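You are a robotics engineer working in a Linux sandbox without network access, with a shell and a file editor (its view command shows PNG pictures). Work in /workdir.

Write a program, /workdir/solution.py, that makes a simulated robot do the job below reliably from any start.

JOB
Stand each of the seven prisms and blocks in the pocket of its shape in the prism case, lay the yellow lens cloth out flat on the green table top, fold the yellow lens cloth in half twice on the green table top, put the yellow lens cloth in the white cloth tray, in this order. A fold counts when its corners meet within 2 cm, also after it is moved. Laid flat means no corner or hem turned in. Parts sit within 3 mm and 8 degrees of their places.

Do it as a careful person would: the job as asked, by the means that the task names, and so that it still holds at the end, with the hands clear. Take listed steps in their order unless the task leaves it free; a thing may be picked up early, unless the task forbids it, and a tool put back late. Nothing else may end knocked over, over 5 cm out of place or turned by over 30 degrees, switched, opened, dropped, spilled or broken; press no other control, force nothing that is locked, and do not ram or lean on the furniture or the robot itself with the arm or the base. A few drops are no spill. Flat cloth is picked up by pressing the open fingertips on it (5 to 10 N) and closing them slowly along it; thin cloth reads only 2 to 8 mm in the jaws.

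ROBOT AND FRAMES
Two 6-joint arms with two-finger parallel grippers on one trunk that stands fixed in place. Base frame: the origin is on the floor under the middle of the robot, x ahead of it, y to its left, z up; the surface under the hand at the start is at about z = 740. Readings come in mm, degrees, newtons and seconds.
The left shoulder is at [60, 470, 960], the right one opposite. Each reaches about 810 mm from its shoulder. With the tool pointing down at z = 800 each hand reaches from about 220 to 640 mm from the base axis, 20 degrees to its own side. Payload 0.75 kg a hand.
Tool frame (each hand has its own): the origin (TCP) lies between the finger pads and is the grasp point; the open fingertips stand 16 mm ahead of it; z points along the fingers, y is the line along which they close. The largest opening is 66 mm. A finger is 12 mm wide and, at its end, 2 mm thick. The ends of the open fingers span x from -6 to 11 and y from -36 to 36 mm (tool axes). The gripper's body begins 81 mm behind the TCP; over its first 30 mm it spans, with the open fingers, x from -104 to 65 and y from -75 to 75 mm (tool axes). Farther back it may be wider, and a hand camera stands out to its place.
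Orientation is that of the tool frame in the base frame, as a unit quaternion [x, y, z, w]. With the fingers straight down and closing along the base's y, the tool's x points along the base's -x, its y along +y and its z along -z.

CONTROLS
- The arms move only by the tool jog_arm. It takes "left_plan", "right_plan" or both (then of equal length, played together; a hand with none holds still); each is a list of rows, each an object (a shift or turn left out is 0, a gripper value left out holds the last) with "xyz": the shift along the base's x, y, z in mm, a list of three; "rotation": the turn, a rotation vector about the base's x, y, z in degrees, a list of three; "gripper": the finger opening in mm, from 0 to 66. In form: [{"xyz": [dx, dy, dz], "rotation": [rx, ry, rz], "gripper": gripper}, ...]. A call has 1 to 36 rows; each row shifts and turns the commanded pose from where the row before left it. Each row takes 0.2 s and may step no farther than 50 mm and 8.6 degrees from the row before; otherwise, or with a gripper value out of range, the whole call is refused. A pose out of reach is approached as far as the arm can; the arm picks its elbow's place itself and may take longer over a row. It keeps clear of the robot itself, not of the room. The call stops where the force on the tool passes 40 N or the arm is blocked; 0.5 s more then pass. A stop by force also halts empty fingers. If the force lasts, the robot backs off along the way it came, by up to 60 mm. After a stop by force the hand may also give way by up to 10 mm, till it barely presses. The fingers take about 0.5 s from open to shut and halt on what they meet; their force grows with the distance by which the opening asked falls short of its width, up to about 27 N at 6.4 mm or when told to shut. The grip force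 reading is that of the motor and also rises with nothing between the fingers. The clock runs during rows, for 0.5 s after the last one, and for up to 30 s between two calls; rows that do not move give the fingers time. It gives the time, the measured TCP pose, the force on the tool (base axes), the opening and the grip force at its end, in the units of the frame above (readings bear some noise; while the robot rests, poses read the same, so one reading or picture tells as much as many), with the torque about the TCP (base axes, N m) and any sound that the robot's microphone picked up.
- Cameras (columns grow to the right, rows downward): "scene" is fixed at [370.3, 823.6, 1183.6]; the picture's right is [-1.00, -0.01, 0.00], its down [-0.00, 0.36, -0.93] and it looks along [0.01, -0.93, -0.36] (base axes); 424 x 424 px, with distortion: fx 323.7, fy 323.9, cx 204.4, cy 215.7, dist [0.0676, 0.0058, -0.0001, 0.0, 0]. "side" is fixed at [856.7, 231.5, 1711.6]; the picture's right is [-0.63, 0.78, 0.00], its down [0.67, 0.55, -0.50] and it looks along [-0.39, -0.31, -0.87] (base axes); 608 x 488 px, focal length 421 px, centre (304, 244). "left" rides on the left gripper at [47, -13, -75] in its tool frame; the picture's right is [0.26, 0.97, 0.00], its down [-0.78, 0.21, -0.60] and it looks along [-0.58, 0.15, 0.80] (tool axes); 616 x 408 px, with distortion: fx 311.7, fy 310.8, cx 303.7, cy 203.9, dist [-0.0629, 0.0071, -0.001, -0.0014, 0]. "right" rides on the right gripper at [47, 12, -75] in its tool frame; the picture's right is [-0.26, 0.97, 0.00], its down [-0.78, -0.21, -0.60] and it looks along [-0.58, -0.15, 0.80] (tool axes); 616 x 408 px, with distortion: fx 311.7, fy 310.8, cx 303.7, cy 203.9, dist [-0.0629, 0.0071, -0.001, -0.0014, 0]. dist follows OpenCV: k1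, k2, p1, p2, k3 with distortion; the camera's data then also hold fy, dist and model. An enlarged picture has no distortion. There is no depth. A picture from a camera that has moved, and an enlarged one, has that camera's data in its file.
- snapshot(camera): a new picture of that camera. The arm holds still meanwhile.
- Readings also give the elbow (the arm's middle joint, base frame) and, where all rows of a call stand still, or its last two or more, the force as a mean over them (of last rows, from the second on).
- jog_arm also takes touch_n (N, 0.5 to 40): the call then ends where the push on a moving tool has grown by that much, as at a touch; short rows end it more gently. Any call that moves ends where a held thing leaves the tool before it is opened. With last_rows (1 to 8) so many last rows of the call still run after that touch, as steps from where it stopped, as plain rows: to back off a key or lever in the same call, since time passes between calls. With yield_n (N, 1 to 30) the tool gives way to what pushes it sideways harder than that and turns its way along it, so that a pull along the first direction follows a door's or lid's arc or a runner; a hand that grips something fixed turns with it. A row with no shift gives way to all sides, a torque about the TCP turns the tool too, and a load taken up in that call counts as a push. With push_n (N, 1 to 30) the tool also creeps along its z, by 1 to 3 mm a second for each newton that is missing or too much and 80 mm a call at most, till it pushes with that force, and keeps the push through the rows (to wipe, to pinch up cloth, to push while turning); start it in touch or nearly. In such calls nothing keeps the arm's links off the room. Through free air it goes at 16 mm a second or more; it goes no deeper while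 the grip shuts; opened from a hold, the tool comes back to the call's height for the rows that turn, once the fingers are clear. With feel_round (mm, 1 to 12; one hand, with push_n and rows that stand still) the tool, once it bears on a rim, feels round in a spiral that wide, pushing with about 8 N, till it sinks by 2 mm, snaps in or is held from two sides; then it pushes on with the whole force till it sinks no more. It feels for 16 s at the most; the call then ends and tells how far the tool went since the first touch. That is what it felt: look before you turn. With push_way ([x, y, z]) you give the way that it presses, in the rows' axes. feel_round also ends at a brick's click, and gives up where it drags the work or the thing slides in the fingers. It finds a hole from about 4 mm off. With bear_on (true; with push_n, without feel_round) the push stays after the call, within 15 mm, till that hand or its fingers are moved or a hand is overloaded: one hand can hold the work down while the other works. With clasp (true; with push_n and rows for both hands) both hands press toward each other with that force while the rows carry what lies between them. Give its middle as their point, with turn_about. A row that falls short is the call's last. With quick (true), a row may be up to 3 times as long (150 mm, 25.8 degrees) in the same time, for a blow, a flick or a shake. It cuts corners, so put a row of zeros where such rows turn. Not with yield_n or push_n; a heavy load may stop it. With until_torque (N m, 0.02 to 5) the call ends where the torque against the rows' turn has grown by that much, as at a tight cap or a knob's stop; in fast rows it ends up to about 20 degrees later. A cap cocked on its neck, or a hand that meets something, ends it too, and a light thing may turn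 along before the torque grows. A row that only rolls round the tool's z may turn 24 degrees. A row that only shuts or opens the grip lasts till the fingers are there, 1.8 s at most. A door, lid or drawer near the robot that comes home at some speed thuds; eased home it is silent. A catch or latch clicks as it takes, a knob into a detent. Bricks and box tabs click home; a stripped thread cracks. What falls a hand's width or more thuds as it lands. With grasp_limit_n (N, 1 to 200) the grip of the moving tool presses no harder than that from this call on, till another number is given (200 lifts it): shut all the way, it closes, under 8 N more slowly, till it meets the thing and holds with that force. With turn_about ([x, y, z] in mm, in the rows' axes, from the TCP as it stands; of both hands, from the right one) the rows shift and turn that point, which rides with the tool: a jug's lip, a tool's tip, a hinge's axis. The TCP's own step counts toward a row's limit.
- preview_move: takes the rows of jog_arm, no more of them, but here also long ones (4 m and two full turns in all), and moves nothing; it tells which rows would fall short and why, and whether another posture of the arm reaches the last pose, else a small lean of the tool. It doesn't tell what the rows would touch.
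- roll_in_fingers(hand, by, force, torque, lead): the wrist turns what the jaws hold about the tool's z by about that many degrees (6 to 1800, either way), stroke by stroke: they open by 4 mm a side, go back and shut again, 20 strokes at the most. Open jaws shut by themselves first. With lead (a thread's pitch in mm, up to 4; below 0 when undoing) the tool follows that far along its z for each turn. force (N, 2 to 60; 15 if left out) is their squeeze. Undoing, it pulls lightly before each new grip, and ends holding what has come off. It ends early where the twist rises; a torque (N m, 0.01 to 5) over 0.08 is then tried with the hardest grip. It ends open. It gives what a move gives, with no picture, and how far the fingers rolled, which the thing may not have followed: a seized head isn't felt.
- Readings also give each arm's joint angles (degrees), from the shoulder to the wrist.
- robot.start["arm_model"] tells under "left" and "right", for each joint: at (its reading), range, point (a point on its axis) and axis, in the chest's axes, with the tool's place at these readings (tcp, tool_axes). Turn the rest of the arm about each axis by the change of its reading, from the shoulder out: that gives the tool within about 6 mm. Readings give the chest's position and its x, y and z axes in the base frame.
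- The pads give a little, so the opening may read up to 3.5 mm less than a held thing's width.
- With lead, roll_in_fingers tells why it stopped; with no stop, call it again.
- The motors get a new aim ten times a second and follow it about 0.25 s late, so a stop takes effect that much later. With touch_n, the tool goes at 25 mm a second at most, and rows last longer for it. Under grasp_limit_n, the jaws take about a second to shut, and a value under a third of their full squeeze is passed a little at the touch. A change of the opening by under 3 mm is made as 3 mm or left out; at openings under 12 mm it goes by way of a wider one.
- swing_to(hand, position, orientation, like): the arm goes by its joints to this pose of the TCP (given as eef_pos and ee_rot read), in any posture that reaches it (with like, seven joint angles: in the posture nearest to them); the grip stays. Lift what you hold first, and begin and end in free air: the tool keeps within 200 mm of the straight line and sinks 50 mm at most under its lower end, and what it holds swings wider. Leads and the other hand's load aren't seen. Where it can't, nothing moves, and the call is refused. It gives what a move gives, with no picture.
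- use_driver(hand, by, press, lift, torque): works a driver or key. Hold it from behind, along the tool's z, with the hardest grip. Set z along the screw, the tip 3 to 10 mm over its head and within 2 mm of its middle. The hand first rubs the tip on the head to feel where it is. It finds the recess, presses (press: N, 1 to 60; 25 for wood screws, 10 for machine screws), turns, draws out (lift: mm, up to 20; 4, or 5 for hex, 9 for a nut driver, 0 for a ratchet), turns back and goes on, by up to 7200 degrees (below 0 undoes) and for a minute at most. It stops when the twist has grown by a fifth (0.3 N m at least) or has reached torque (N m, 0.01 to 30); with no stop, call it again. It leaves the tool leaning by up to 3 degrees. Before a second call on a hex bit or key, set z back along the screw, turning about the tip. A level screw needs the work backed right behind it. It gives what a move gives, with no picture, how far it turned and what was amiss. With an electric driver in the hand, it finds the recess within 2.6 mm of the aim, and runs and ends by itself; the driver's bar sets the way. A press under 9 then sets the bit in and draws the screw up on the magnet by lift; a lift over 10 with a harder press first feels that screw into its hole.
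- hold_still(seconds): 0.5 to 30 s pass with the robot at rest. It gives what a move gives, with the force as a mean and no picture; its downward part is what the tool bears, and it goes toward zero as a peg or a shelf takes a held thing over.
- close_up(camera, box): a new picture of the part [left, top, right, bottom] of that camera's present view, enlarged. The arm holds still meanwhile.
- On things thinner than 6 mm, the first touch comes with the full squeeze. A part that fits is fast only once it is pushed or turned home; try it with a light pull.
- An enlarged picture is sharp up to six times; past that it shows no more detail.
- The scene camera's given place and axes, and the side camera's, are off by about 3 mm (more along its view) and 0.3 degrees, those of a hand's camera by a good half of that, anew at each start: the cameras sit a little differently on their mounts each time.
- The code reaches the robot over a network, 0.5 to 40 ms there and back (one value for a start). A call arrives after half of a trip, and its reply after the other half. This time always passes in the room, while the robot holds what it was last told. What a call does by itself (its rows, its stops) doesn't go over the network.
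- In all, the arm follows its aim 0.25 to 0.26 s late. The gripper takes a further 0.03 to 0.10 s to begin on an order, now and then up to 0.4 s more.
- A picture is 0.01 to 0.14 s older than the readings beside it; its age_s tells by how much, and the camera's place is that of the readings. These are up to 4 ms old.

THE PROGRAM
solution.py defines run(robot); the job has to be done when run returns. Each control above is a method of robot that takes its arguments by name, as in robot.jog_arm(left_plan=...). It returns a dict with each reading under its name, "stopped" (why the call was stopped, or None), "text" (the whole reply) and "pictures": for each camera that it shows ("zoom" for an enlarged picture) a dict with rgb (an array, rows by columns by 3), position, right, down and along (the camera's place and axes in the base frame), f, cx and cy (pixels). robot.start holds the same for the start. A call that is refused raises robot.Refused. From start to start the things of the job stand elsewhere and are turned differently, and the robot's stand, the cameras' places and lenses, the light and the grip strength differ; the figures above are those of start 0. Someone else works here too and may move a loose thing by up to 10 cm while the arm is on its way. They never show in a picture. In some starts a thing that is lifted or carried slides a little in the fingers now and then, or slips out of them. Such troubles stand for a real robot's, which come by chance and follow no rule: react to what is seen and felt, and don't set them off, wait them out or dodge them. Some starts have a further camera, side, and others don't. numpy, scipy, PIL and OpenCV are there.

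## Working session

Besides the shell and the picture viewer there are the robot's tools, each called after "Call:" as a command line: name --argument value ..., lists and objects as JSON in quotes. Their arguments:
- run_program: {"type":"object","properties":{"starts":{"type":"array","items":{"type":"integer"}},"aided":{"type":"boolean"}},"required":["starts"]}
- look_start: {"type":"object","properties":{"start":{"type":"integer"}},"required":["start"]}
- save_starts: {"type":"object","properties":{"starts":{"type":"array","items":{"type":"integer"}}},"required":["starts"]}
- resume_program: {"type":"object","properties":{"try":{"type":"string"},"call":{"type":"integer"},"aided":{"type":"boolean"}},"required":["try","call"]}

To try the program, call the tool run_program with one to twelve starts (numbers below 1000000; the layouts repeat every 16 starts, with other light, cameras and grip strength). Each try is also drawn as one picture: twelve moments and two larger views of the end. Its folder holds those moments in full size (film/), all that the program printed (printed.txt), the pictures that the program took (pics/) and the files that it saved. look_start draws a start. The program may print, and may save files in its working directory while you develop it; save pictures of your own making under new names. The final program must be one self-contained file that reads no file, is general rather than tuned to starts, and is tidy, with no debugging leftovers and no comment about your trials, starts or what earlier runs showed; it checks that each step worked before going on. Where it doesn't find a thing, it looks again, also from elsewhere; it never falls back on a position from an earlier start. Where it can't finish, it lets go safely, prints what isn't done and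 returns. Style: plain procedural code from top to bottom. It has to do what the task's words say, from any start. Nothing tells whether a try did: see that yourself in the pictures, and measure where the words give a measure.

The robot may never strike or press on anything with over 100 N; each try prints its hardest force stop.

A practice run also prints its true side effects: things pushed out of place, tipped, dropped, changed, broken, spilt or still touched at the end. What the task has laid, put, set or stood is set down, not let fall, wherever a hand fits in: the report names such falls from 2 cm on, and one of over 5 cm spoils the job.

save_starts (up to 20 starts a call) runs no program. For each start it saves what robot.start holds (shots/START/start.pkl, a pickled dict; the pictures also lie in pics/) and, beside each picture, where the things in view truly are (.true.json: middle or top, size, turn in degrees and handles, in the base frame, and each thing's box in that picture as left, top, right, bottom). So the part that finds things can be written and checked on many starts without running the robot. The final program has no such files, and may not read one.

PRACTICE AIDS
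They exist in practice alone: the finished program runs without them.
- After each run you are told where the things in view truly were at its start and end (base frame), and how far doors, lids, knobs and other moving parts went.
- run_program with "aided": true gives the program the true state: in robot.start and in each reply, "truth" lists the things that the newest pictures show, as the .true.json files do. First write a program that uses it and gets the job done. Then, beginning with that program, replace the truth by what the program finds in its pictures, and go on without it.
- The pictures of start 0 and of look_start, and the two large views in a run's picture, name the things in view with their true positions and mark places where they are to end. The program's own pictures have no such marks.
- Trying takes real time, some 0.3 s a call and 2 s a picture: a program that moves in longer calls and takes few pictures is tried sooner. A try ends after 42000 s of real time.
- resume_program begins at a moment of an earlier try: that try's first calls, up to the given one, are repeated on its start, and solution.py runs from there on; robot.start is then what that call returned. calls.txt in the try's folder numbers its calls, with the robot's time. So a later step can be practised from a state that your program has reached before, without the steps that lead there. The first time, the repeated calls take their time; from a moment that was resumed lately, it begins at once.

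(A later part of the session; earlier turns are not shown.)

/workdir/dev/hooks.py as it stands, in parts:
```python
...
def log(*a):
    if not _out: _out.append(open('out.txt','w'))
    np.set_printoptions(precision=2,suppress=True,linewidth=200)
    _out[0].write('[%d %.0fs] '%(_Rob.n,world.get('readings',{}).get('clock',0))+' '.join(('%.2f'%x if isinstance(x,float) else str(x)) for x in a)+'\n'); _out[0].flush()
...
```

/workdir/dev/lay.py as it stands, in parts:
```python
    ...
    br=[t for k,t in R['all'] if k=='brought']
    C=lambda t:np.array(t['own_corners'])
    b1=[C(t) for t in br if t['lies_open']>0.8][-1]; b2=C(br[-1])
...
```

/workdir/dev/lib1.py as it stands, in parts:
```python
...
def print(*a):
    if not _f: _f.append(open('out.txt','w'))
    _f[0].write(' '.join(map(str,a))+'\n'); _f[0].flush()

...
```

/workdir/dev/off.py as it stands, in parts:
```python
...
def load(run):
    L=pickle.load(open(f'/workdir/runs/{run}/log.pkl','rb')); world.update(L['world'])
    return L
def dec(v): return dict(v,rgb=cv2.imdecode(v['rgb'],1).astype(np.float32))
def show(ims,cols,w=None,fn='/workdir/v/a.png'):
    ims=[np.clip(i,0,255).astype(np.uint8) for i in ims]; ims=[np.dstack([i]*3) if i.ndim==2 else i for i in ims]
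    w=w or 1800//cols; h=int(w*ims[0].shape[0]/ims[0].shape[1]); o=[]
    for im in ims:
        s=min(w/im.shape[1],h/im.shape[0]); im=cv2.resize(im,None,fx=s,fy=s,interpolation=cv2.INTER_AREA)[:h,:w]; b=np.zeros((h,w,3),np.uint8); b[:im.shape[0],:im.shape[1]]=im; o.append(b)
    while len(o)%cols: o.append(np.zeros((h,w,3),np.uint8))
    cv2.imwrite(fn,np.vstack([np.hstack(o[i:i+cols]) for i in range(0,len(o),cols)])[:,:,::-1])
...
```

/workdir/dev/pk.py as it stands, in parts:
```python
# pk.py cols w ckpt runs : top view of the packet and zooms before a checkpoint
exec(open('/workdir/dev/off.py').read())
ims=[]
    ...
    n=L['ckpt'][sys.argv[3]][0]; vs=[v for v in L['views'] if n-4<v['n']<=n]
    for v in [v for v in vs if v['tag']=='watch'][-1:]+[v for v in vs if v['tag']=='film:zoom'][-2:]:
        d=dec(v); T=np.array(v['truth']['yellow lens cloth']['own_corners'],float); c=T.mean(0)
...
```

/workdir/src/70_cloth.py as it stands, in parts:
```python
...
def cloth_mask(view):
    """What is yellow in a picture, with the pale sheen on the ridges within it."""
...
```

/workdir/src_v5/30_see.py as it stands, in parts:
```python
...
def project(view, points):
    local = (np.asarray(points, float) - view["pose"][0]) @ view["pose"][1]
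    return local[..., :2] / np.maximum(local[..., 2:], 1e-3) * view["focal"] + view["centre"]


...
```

View /workdir/v/a.png

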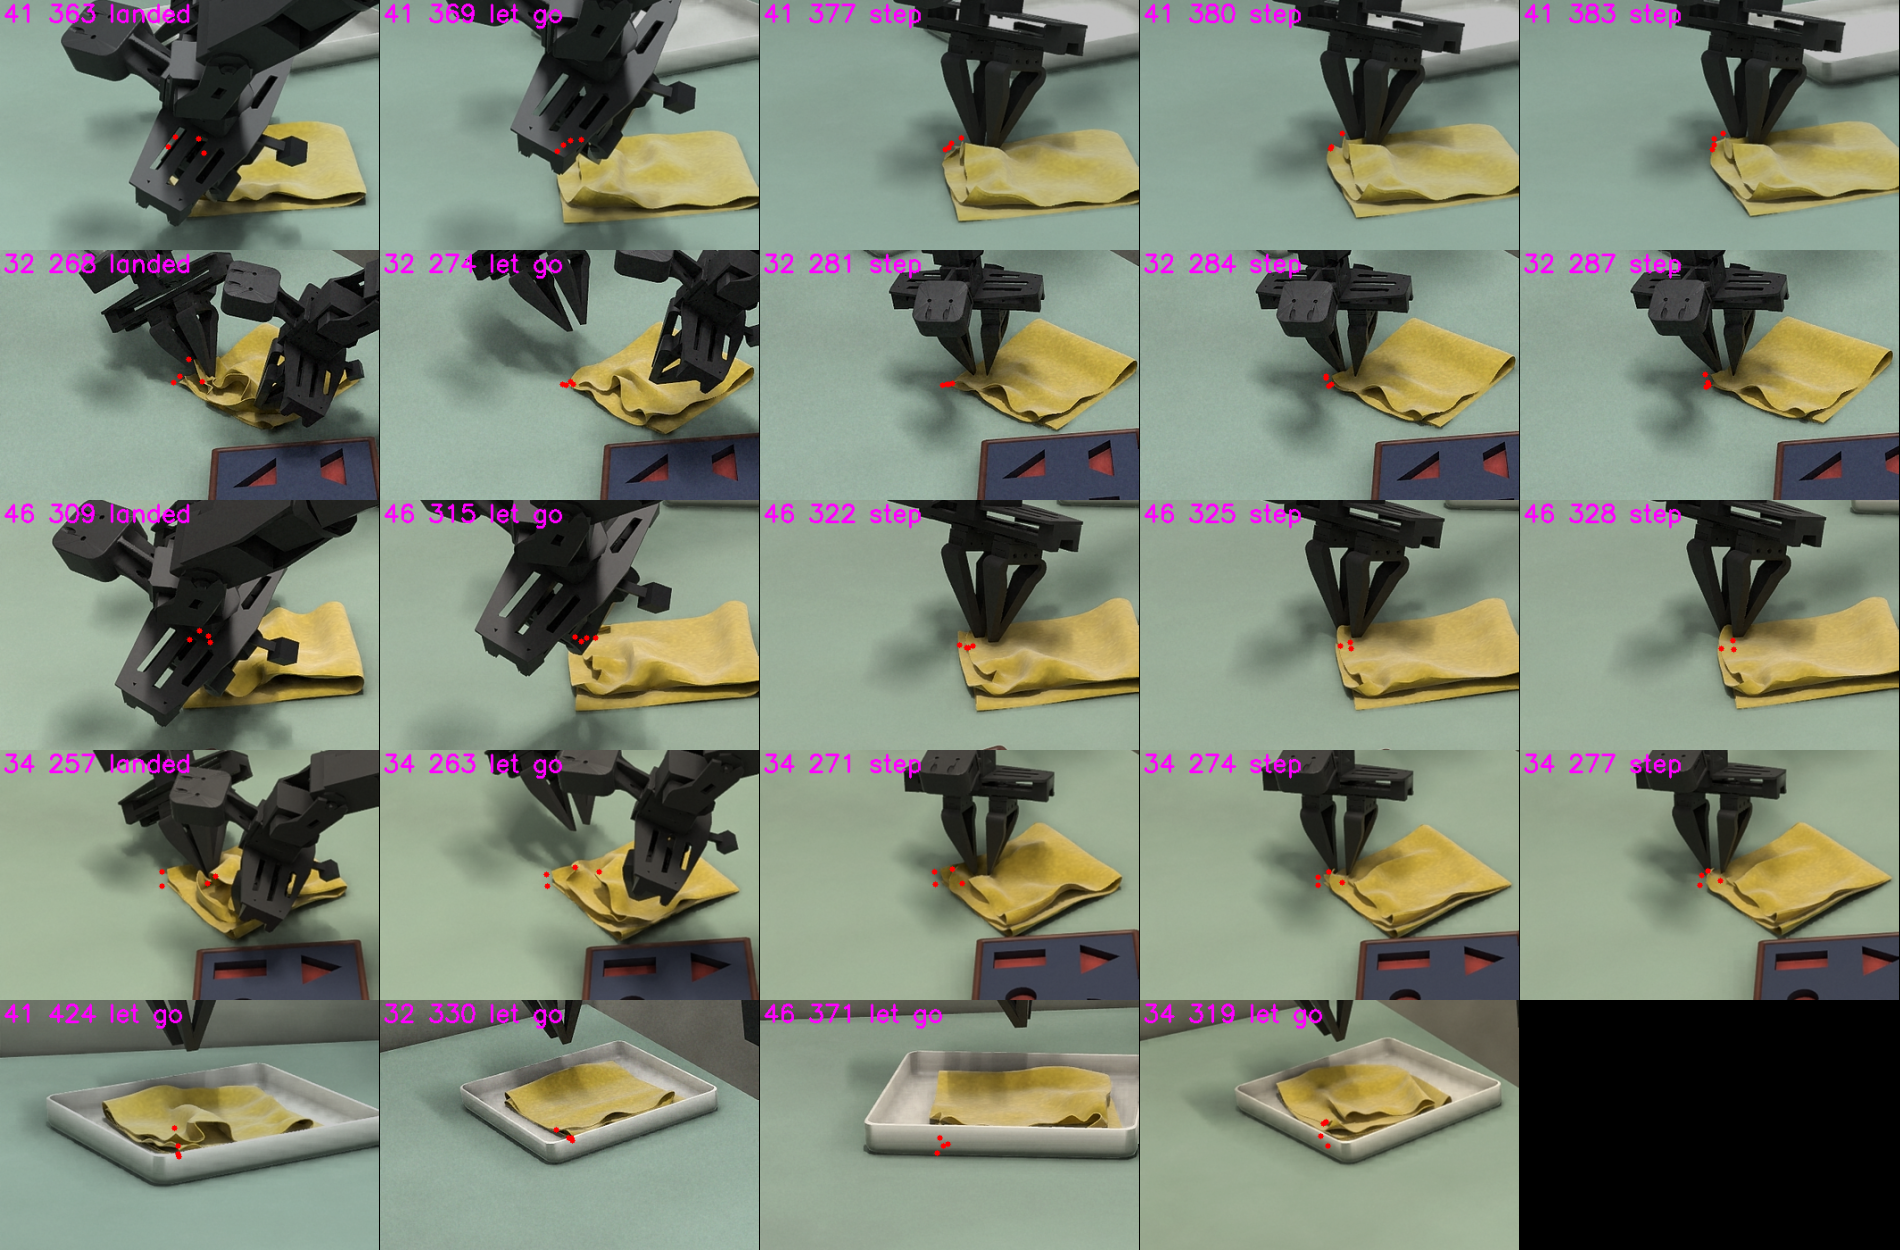

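```bash
cd /workdir && ls dev | tr '\n' ' '; for f in dev/e[3-8][0-9].py; do echo "$f: $(grep -oE '^def [a-z_0-9]+' $f | cut -c5- | tr '\n' ' ') $(grep -m2 -oE '#.*' $f | tr '\n' ' ')"; done | cut -c1-200; for v in src_old src_v2 src_v3 src_v4 src_v5; do echo "== $v"; cat $v/8*.py | grep -A1 -E '^def ' | grep -E '^def |"""' | grep -iE -B1 'fold|layer|packet' | cut -c1-170; done | head -120
```

```text
_b42.py _b50.py _b57f.py _b57s.py _b58.py _b59.py _b61.py _b64.py _b65.py _b69.py _b73.py _b77.py _blob.py _p.py _t.py blob.py blobs.py cal.pkl casefit.py cc.py cf.py cj.py cl.py cv.py dry.py dup.sh e1.py e10.py e11.py e12.py e13.py e2.py e20.py e21.py e22.py e23.py e26.py e27.py e28.py e29.py e3.py e30.py e31.py e32.py e33.py e34.py e35.py e4.py e40.py e41.py e42.py e43.py e44.py e45.py e46.py e47.py e48.py e49.py e5.py e50.py e51.py e52.py e53.py e54.py e55.py e56.py e57.py e58.py e59.py e6.py e60.py e61.py e62.py e63.py e64.py e65.py e66.py e67.py e68.py e69.py e7.py e70.py e71.py e72.py e73.py e74.py e75.py e76.py e77.py e78.py e8.py e80.py e81.py e9.py ed.py fine.py fine2.py fine3.py fl.py fm.py fr.sh fric.py fric2.py fric3.py fric4.py fs.sh full.py fz.py hooks.py hv.py kin.py l2.sh l3.sh last.py lay.py lg.sh lib0.py lib1.py lr.py map.py mid.py mk.sh n1.py n2.py n3.py off.py ov.py pick.py pin.py pk.py pl.py rect.py rs.sh rv.py sheet.py st.py st.sh sum.sh sv.py t1.py t10.py t11.py t12.py t13.py t14.py t15.py t16.py t2.py t3.py t4.py t5.py t6.py t7.py t8.py t9.py t_a.py t_cor.py t_lay.py t_mouth.py t_open.py t_side.py t_vis.py tips.py top.py top2.py tr_prism.py trace.py dev/e30.py: main run  
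dev/e31.py: trial main run  # pinch study: one hand at a time, pictures at touchdown / shut / lifted 
dev/e32.py: trial main run  # pinch study 2: free geometry. off: closing heading minus inward; (a,b): middle along inward / to its left;  
dev/e33.py: main run  
dev/e34.py: main run  
dev/e35.py: main run  
dev/e40.py: chain_on main run  
dev/e41.py: main run  
dev/e42.py: main run  # fold 1 by the near and far middles; the hands end at the right, the right half on top 
dev/e43.py: main run  
dev/e44.py: main run  
dev/e45.py: main run  
dev/e46.py: main run  
dev/e47.py: level_test main run  
dev/e48.py: staged main run  
dev/e49.py: main run  
dev/e50.py: classic main run  
dev/e51.py: main run  
dev/e52.py: main run  
dev/e53.py: trial main run  
dev/e54.py: main run  
dev/e55.py: main run  
dev/e56.py: main run  
dev/e57.py: main run  
dev/e58.py: main run  
dev/e59.py: main run  
dev/e60.py: main  
dev/e61.py: main  
dev/e62.py: main  
dev/e63.py: main  
dev/e64.py: ramp low_tip hold_down scoop main  
dev/e65.py: main  
dev/e66.py: measures  
dev/e67.py: corner_of report hold main  
dev/e68.py: trial main  
dev/e69.py: main  
dev/e70.py: main  
dev/e71.py: main  
dev/e72.py: main  
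dev/e73.py: main  
dev/e74.py: main  
dev/e75.py: main  
dev/e76.py: main  
dev/e77.py: main  
dev/e78.py: intool main  
dev/e80.py: trials job main  
dev/e81.py: see_cloth main  
== src_old
    """Set down whatever the hands still hold, and let go of it."""
def folding_way(way, goal):
    """The fingertips' way from a stance on a corner to where that corner comes to lie on the corner `goal`."""
def fold_over(moved, goals, kinds):
--
def drag(strokes):
    """Press shut fingers on the cloth's top layer and slide it; `strokes` holds each hand's point and shift."""
--
def turn_strip(corners, place):
    """Lift the cloth by the ends of its fold, and lay it lengthwise on a place. Tells whether that went well."""
def carry_to_tray(corner):
    """Lift the folded cloth by its closed corner and lay it in the tray. Tells whether the hand got through with it."""
== src_v2
def crease(quad, side, shares):
    """Press the open fingertips on spots along a fold, so that it lasts."""
--
    """Tells whether the cloth is a rectangle of about this depth, ahead of the robot, and this length."""
def fold_once(quad):
--
def scoop(entry, spot):
    """Slide a right finger under a fold at `entry`, while the left hand holds the cloth down, and grip all its layers
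--
    """Lead the gripping right fingertips through steps (point, inward, pitch). Tells whether they still hold the cloth."""
def fold_again(quad, outline):
    """Lay the right end of the folded strip on its left end. Tells whether the hand got through with it."""
def stow(quad):
    """Take the packet by its second fold and draw it over the rim into the tray. Tells whether the hand got through."""
--
def press_strip():
def make_packet():
def stow_packet():
def fold_and_stow():
== src_v3
def scoop(spot):
    """Slide a right finger under a fold, while the left hand holds the cloth down, and grip all its layers.
def stow(quad):
    """Take the packet by its right side and draw it over the rim into the tray. Tells whether the hand got through."""
--
    """Slide the cloth to a point, square to the robot, after a turn by `twist`. Gives its quadrangle there, or None if it
def fold(goal, width, twist=0.0):
    """Fold the cloth in half at a point of the table, after a turn by `twist`. Tells whether it has half its depth then."""
def make_strip():
def first_fold():
def make_packet():
def stow_packet():
def fold_and_stow():
== src_v4
def scoop(spot):
    """Slide a right finger under a fold, while the left hand holds the cloth down, and grip all its layers.
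def stow(quad):
    """Raise the packet by its right side, carry it hanging to the tray and lay it down there. Tells whether the hand got
--
    """Slide the cloth to a point, square to the robot and with its long sides pointing ahead. Gives its quadrangle there,
def fold(goal, width):
    """Fold the cloth in half at a point of the table. Tells whether it has half its depth then."""
def make_strip():
def first_fold():
def make_packet():
def stow_packet():
def fold_and_stow():
== src_v5
    """Stances for pinching a corner along its bisector, at best with the camera looking toward the heading `facing`."""
def folding_stances(hand, corner, target, pull):
--
def leave_corners(corners):
    """Open the fingers on corners that have been set down, and lift them off outward, clear of the layers below."""
def left_lying(hand, corner):
    """Raise a pinched corner and look under it. Gives the corner of a layer that has stayed on the table, or None."""
def take_all_layers(chosen, hand):
    """Pinch the cloth at these stances. Where the given hand misses a layer, it lays what it has got on that layer's
def fold_over(corners, plies):
--
def stow(corner):
    """Lift the packet by its four corners, carry it hanging to the tray and trail it down there. Tells whether the hand
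--
    """Slide the cloth to a point, square to the robot and with its long sides pointing ahead. Gives its quadrangle there,
def fold(goal, plies):
    """Fold the cloth in half at a point of the table. Tells whether it has half its depth then."""
def make_strip():
def first_fold():
def make_packet():
def stow_packet():
def fold_and_stow():
```

```bash
cd /workdir && cut -c1-260 dev/e67.py dev/e68.py | head -60; grep -A22 "^def stroke\|^def smooth\|^def sweep" src_v2/82_stroke.py | cut -c1-170 | head -70; grep -h "^def " src_v2/82_stroke.py src_old/8*.py | tr '\n' ' ' | cut -c1-1500
```

```text
def corner_of(quad,k):
    return {'at':quad[k],'inward':heading(unit(quad[k-1]-quad[k])+unit(quad[(k+1)%4]-quad[k])),'angle':90.}
def report(tag):
    outline=see_cloth(); quad=quadrangle(outline,0.); result(tag)
    cut=[((outline-quad[k])@bearing(corner_of(quad,k)['inward'])[:2]).min() for k in range(4)]
    log('REP',tag,np.round(cut),sides_of(quad).round(),TC().astype(int).tolist(),TRUTH['yellow lens cloth']['lies_open']); return outline,quad,cut
def hold(hand,point,force=8.):
    out=heading(point-world[hand]['shoulder'])
    way=stances(hand,[(point+1*UP,out+off,lean,.2*abs(off)) for off in (0,20,-20) for lean in (20,30,40,47)],46.)[0]
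    swing(hand, posture_for(hand, shifted(way['pose'], 45.0 * UP)), TABLE_Z + 45.0, grip=46.); touch_down(hand,way['pose']); rub(hand,[{}],force,bear_on=True)
def main(robot):
    resume(robot); outline,quad,cut=report('flat')
    c=corner_of(quad,1); unroll(pinch_point(c,72.),-bearing(c['inward']))
    outline,quad,cut=report('flat')
    c=corner_of(quad,1)
    for depth in (35,22):
        hand=bear_on(pinch_point(c,depth),(c['inward'],c['inward']+180),depth*.8)
        if hand: rub(hand,[{}],7.); probe('dab',[hand]); slide_off([hand],[40*UP]); probe('up',[hand])
    outline,quad,cut=report('flat')
    c=corner_of(quad,3); out=-bearing(c['inward']); c=dict(c,at=pinch_point(c,cut[3])[:2],angle=180.,square=True)
    way=pinch_stances('right',c,['nip'])[0]
    checkpoint('ear')
    step_aside(['left']); pinch({'right':way}); hold('left',pinch_point(c,230.))
    slide_off(['right'],[20*UP]); probe('nipped',['right'])
    take_readings(robot.jog_arm(right_plan=[{'gripper':0.},{},{},{}],grasp_limit_n=2.)); log('grip',opening('right'),world['readings']['right_gripper_force'])
    for k in range(4):
        slide_off(['right'],[20*out]); log('grip',opening('right'),world['readings']['right_gripper_force']); probe('pull',['right'])
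    set_grips({'right':30.},2,grasp_limit_n=200.); slide_off(HANDS,[40*UP]); report('flat')
def trial(quad,share,depth,pitch,arch,push=3.):
    spine=on_side(quad,2,share)
    inward, out, first = spine["inward"], bearing(spine["inward"]), pinch_point(spine, -14.0)
    over, under = (joints_for("right", ramp(first + shift, inward, pitch, 66.0), USUAL_WRIST) for shift in (40.0 * UP, 34.0 * out))
    swing("right", over, TABLE_Z + 35.0, grip=66.0)
    if not hold_down(pinch_point(spine, depth), inward + 180.0, {"q": under, "pose": tool_at("right", under), "gape": 66.0}): log('no hold'); return
    if arch: rub('left',[{'gripper':g} for g in (42,38,34)],6.,bear_on=True)
    touch_down("right", ramp(first, inward, pitch, 66.0))
    for n in (7,7):
        rub("right", [{"xyz": (3.0 * out).tolist()}] * n, push); world['tag']='film:%d'%((low_tip()-pinch_point(spine,0))@out); look('right'); world['tag']=None
    slide_off(['right'],[3*UP-30*out,30*UP-35*out])
    if arch: rub('left',[{'gripper':g} for g in (38,42,46)],6.)
    slide_off(['left'],[40*UP])
def main(robot):
    resume(robot); shift_tray(np.array([0,-150.,0])); outline,quad=see_quadrangle(); log(quad); checkpoint('room'); result('fold1')
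    for a in ((.5,70,33,0),(.75,40,29,0),(.25,40,29,0),(.5,35,33,1),(.5,35,29,0,6.)):
        trial(quad,*a)
    see_quadrangle(); result('fold1')
def tip(hand): def tip_pose(point, yaw, lean): def effort(hand, pose): def arm_points(hand, q): def apart(ways): def things(): def stances(hand, options, gape=0.0): def joint_stances(options): def closing_way(corner, yaw): def pinch_point(corner, depth): def hover_joints(hand, way): def pinch_stances(hand, corner, kinds, penalty=lambda yaw: 0.0): def has_cloth(hand): def sharpened(corner, view): def inspect(chosen): def roll_for(way, drop, gape): def pinch_pose(way, height, drop): def press_and_close(chosen): def release(hands, gape=24.0): def pinch(chosen): def plan_way(ways, yaws, start): def lead(ways, yaws, speed=25.0): def bar(): def lead_bar(steps, speed=25.0): def stretch(middle, angle, length, most): def draping(end, out, hang, room=np.inf): def lay_down(end, out, across, hang, most=0.0, slack=6.0): def trail(hand, way, yaws): def trail_across(hand, place): def put_down(place): def folding_way(way, goal): def fold_over(moved, goals, kinds): def push_tray(distance): def drag(strokes): def lies_flat(outline): def spot_on(outline, k, doubt): def likely_corners(outline, last): def pairs_along(outline, corners, spent): def trailing(outline, left, right): def turned_stances(pair, end, across, kinds, squareness=0.0): def spreading_hold(outline, last, place): def spread_cloth(): def turn_strip(corners, place): def carry_to_tray(corner): grep: src_v2/82_stroke.py: No such file or directory
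grep: src_v2/82_stroke.py: No such file or directory
```

```bash
cd /workdir && cat > dev/zz.py <<'E'
# zz.py cols w ckpt runs : raw zooms on the corner before a checkpoint
exec(open('/workdir/dev/off.py').read())
ims=[]
for run in sys.argv[4:]:
  L=load(run)
  for ck in sys.argv[3].split(','):
    if ck not in L['ckpt']: continue
    n=L['ckpt'][ck][0]; vs=[v for v in L['views'] if n-4<v['n']<=n and v['tag']=='film:zoom']
    for v in vs[-1:]:
        d=dec(v); T=np.array(v['truth']['yellow lens cloth']['own_corners'],float); im=d['rgb']; m=cloth_mask(d)
        g=im[...,:2].mean(2); md=np.median(g[m]); im=np.ascontiguousarray(np.dstack([(128+(g/md-1)*400).clip(0,255)]*3).astype(np.uint8)); im[~m]//=np.array([3,2,3],np.uint8)
        for k,p in enumerate(project(d,T)): cv2.circle(im,(int(p[0]),int(p[1])),3,(255,0,0),-1)
        cv2.putText(im,run.split('start')[1]+v['camera'][0]+' '+ck,(3,24),0,.8,(255,0,255),2); ims.append(im)
show(ims,int(sys.argv[1]),int(sys.argv[2]))
E
python3 dev/zz.py 4 450 packet,stowed 104_start{32,33,34,36,40,41,46,47}
```

```text
(no output)
```

View /workdir/v/a.png

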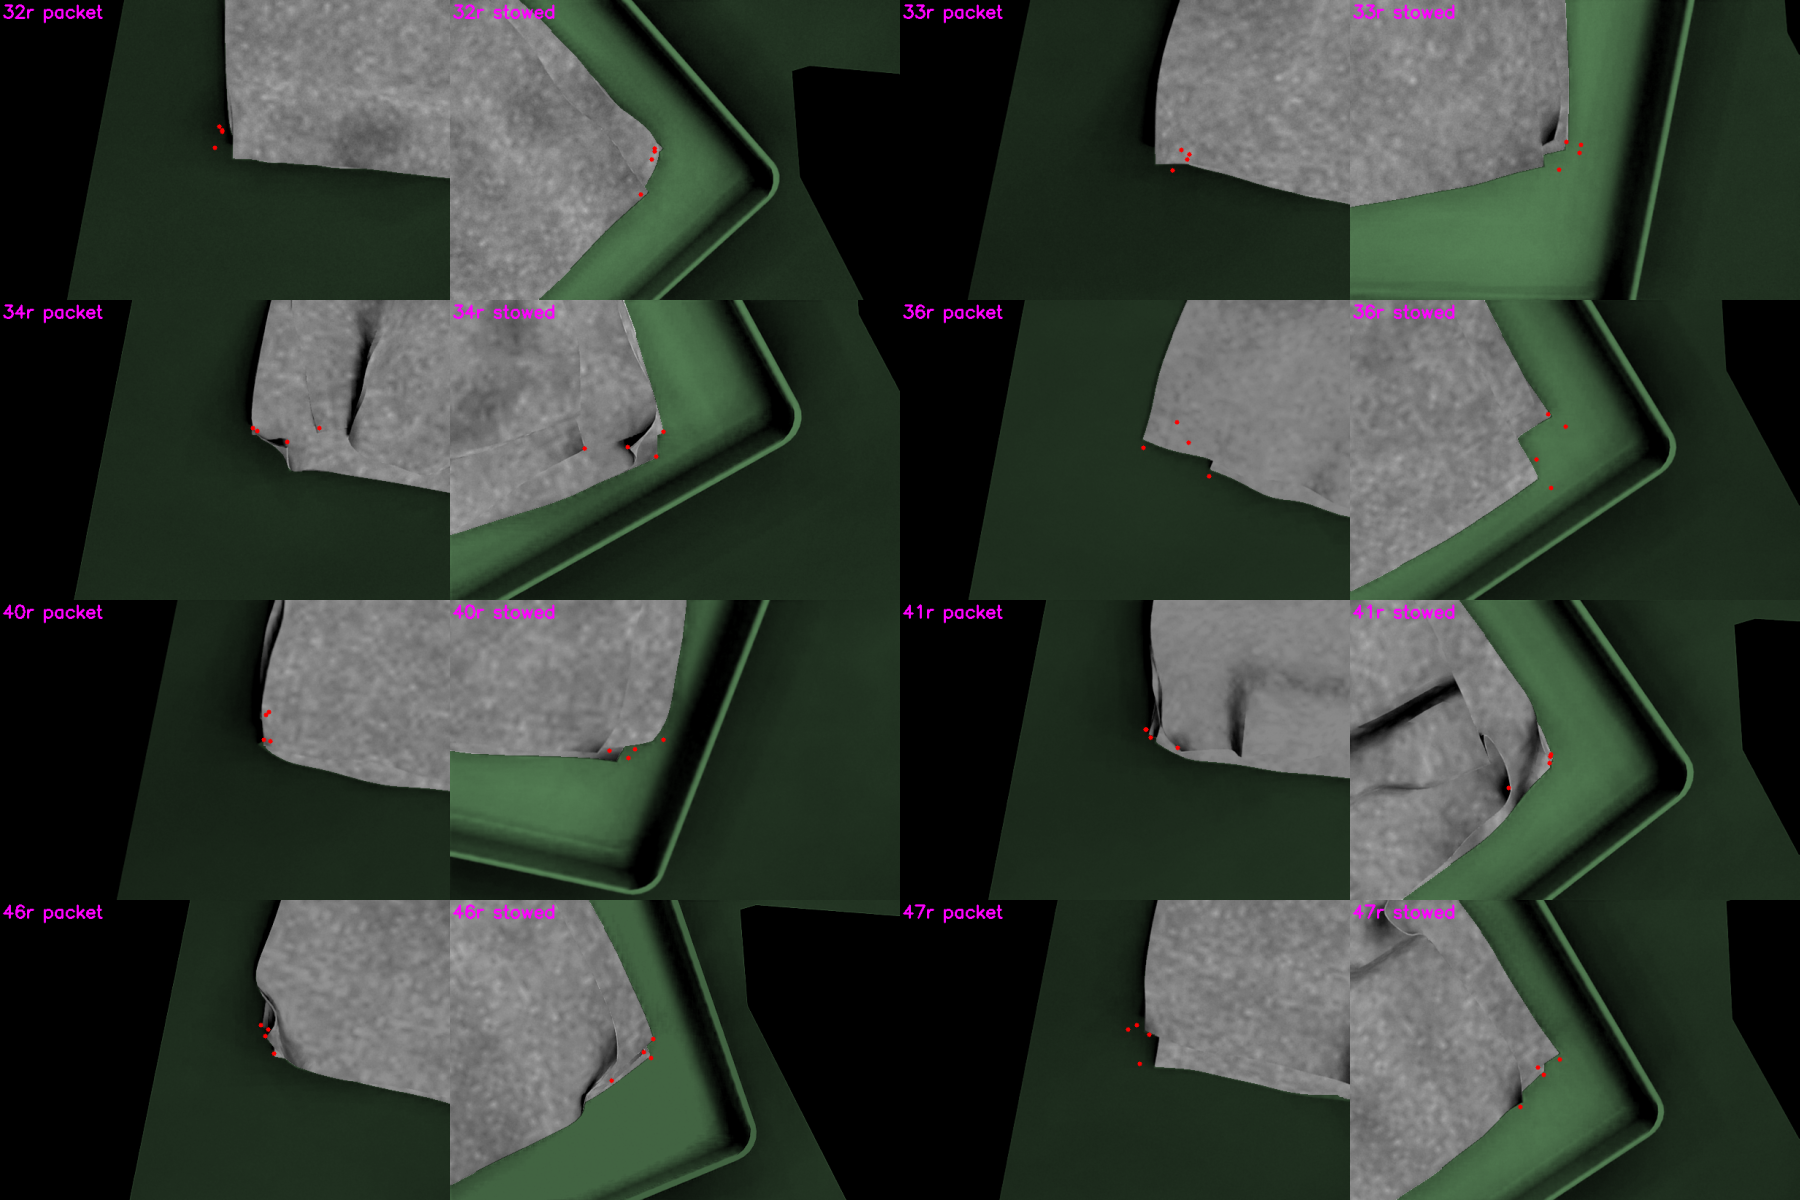

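```bash
cd /workdir && cut -c1-260 dev/e80.py; cat > /tmp/tw.py <<'E'
import sys,glob,pickle,numpy as np
for r in sorted(glob.glob('/workdir/runs/104*')):
    L=pickle.load(open(r+'/log.pkl','rb')); A=[(v['result'],v['truth'].get('yellow lens cloth')) for v in L['views'] if v.get('result')]
    if 'stowed' not in dict(A): continue
    C=lambda t:np.array(t['own_corners']); br=[t for k,t in A if k=='brought']
    b1=[C(t) for t in br if t['lies_open']>0.8][-1]; b2=C(br[-1]); up1=b1[:,0]<b1[:,0].mean(); up2=b2[:,0]<b2[:,0].mean()
    o=[int(np.flatnonzero(m)[0]) for m in (~up1&~up2,up1&~up2,up1&up2,~up1&up2)]
    print(r[-2:],' | '.join('%+3d%+3d%+3d z%2d'%(*(C(t)[o[3]]-C(t)[o[0]]),C(t)[o[0],2]-741) for k,t in A if k in('fold2','tow','stowed')))
E
python3 /tmp/tw.py; python3 dev/fm.py 6 320 "104_start32:packet:stowed:s" "104_start32:packet:stowed:r:down,let go" "104_start46:packet:stowed:s" "104_start46:packet:stowed:r:down,let go" "104_start36:packet:stowed:s" "104_start36:packet:stowed:r:down,let go"
```

```text
def trials():
    import random
    random.seed(int(abs(TC().sum())))
    opts=[(42.,13.,2.0),(42.,13.,3.0),(42.,13.,4.0),(42.,13.,5.5)]; random.shuffle(opts)
    keep=list(CLOTH_PINCHES['stack'])
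    for o in opts:
        outline,quad=see_quadrangle()
        if outline is None or not measures(quad,outline,145.,145.): break
        corner=dict(corner_of(outline,quad,3),plies=4); ws=corner_stances('right',corner,0.)
        if not ws: break
        step_aside(['left']); CLOTH_PINCHES['stack']=[o]*3; ch={'right':ws[0]}; log('TRIAL',o); rel('before',{'right':corner})
        if take_all_layers(ch,0):
            c=ch['right']['corner']; p=tool('right')
            convey({'right':[shifted(p,-z*UP-28.*bearing(c['inward'])+(4+.7*ws[0]['lean'])*bearing(ws[0]['yaw'])) for z in (30.,41.)]},8.); release(['right']); rel('released',{'right':c}); tread({'right':c})
        result('trial')
    CLOTH_PINCHES['stack']=keep
def job(): return make_strip() or make_packet() or trials() or stow_packet()
def main(robot):
    prepare(robot); cloth_job(job)
32  +2 -1+11 z 0 |  -2 -7+11 z 0 |  +4-13+11 z 0 |  +6-13+10 z 0 |  +9-18 +9 z 4 |  +9-18 +9 z 4 |  +9-17 +9 z 4
33  -1 -7+18 z 0 |  -5-11+14 z 0 |  +4-15+14 z 0 |  +4-16+14 z 0 |  +2-19+13 z 4 |  +2-18+13 z 4 |  +2-12+13 z 4
34 -17+20+11 z 0 | -28 -2+10 z 0 | -15-24 +9 z 0 | -13-25 +8 z 0 | -12-33 +9 z 4 | -10-32+10 z 4 | -10-30+11 z 4
35  +0 +1+15 z 0 |  -1 -1+11 z 0 |  -1 -5+11 z 0 |  +0 -5+11 z 0 |  +2 -8 +8 z 4 |  +1 -7 +8 z 4 |  +1 -7 +8 z 4
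36  +9-16 +0 z 0 | +11-16 -1 z 1 | +19 -6 -1 z 1 | +20 -5 -1 z 1 | +25-18 -4 z 8 | +24-16 -4 z 8 | +23-16 -4 z 8
37  -8 -3 +8 z 0 |  -4 -3 +8 z 0 |  +1 -3 +8 z 0 |  +3 -1 +6 z 0 |  +5 -4 +7 z 4 |  +6 -5 +8 z 4 |  +4 -5 +7 z 4
40  +3 +3+16 z 0 |  -5 +4+14 z 0 |  -6 -3+14 z 0 |  -5 -6+13 z 0 |  -6-14+16 z 4 |  -5-12+12 z 4 |  -5-12+12 z 4
41  -8+11+20 z 0 | -18 -4+19 z 0 |  -3-16+19 z 0 |  +0-17+14 z 0 |  +1-22+14 z 4 |  +1-23+17 z 4 |  +1-22+17 z 4
46  -1 +2 +9 z 1 | -10 -8 +8 z 1 |  -3-15 +7 z 1 |  -3-15 +7 z 1 |  -4-20 +6 z 6 |  -3-20 +6 z 6 |  -3-20 +6 z 6
47  -4 -4+12 z 0 |  -3 -6+12 z 0 |  +2-10+12 z 0 |  +2-11+13 z 0 |  -1-17+13 z 4 |  -1-16+13 z 4 |  -1-16+13 z 4
```

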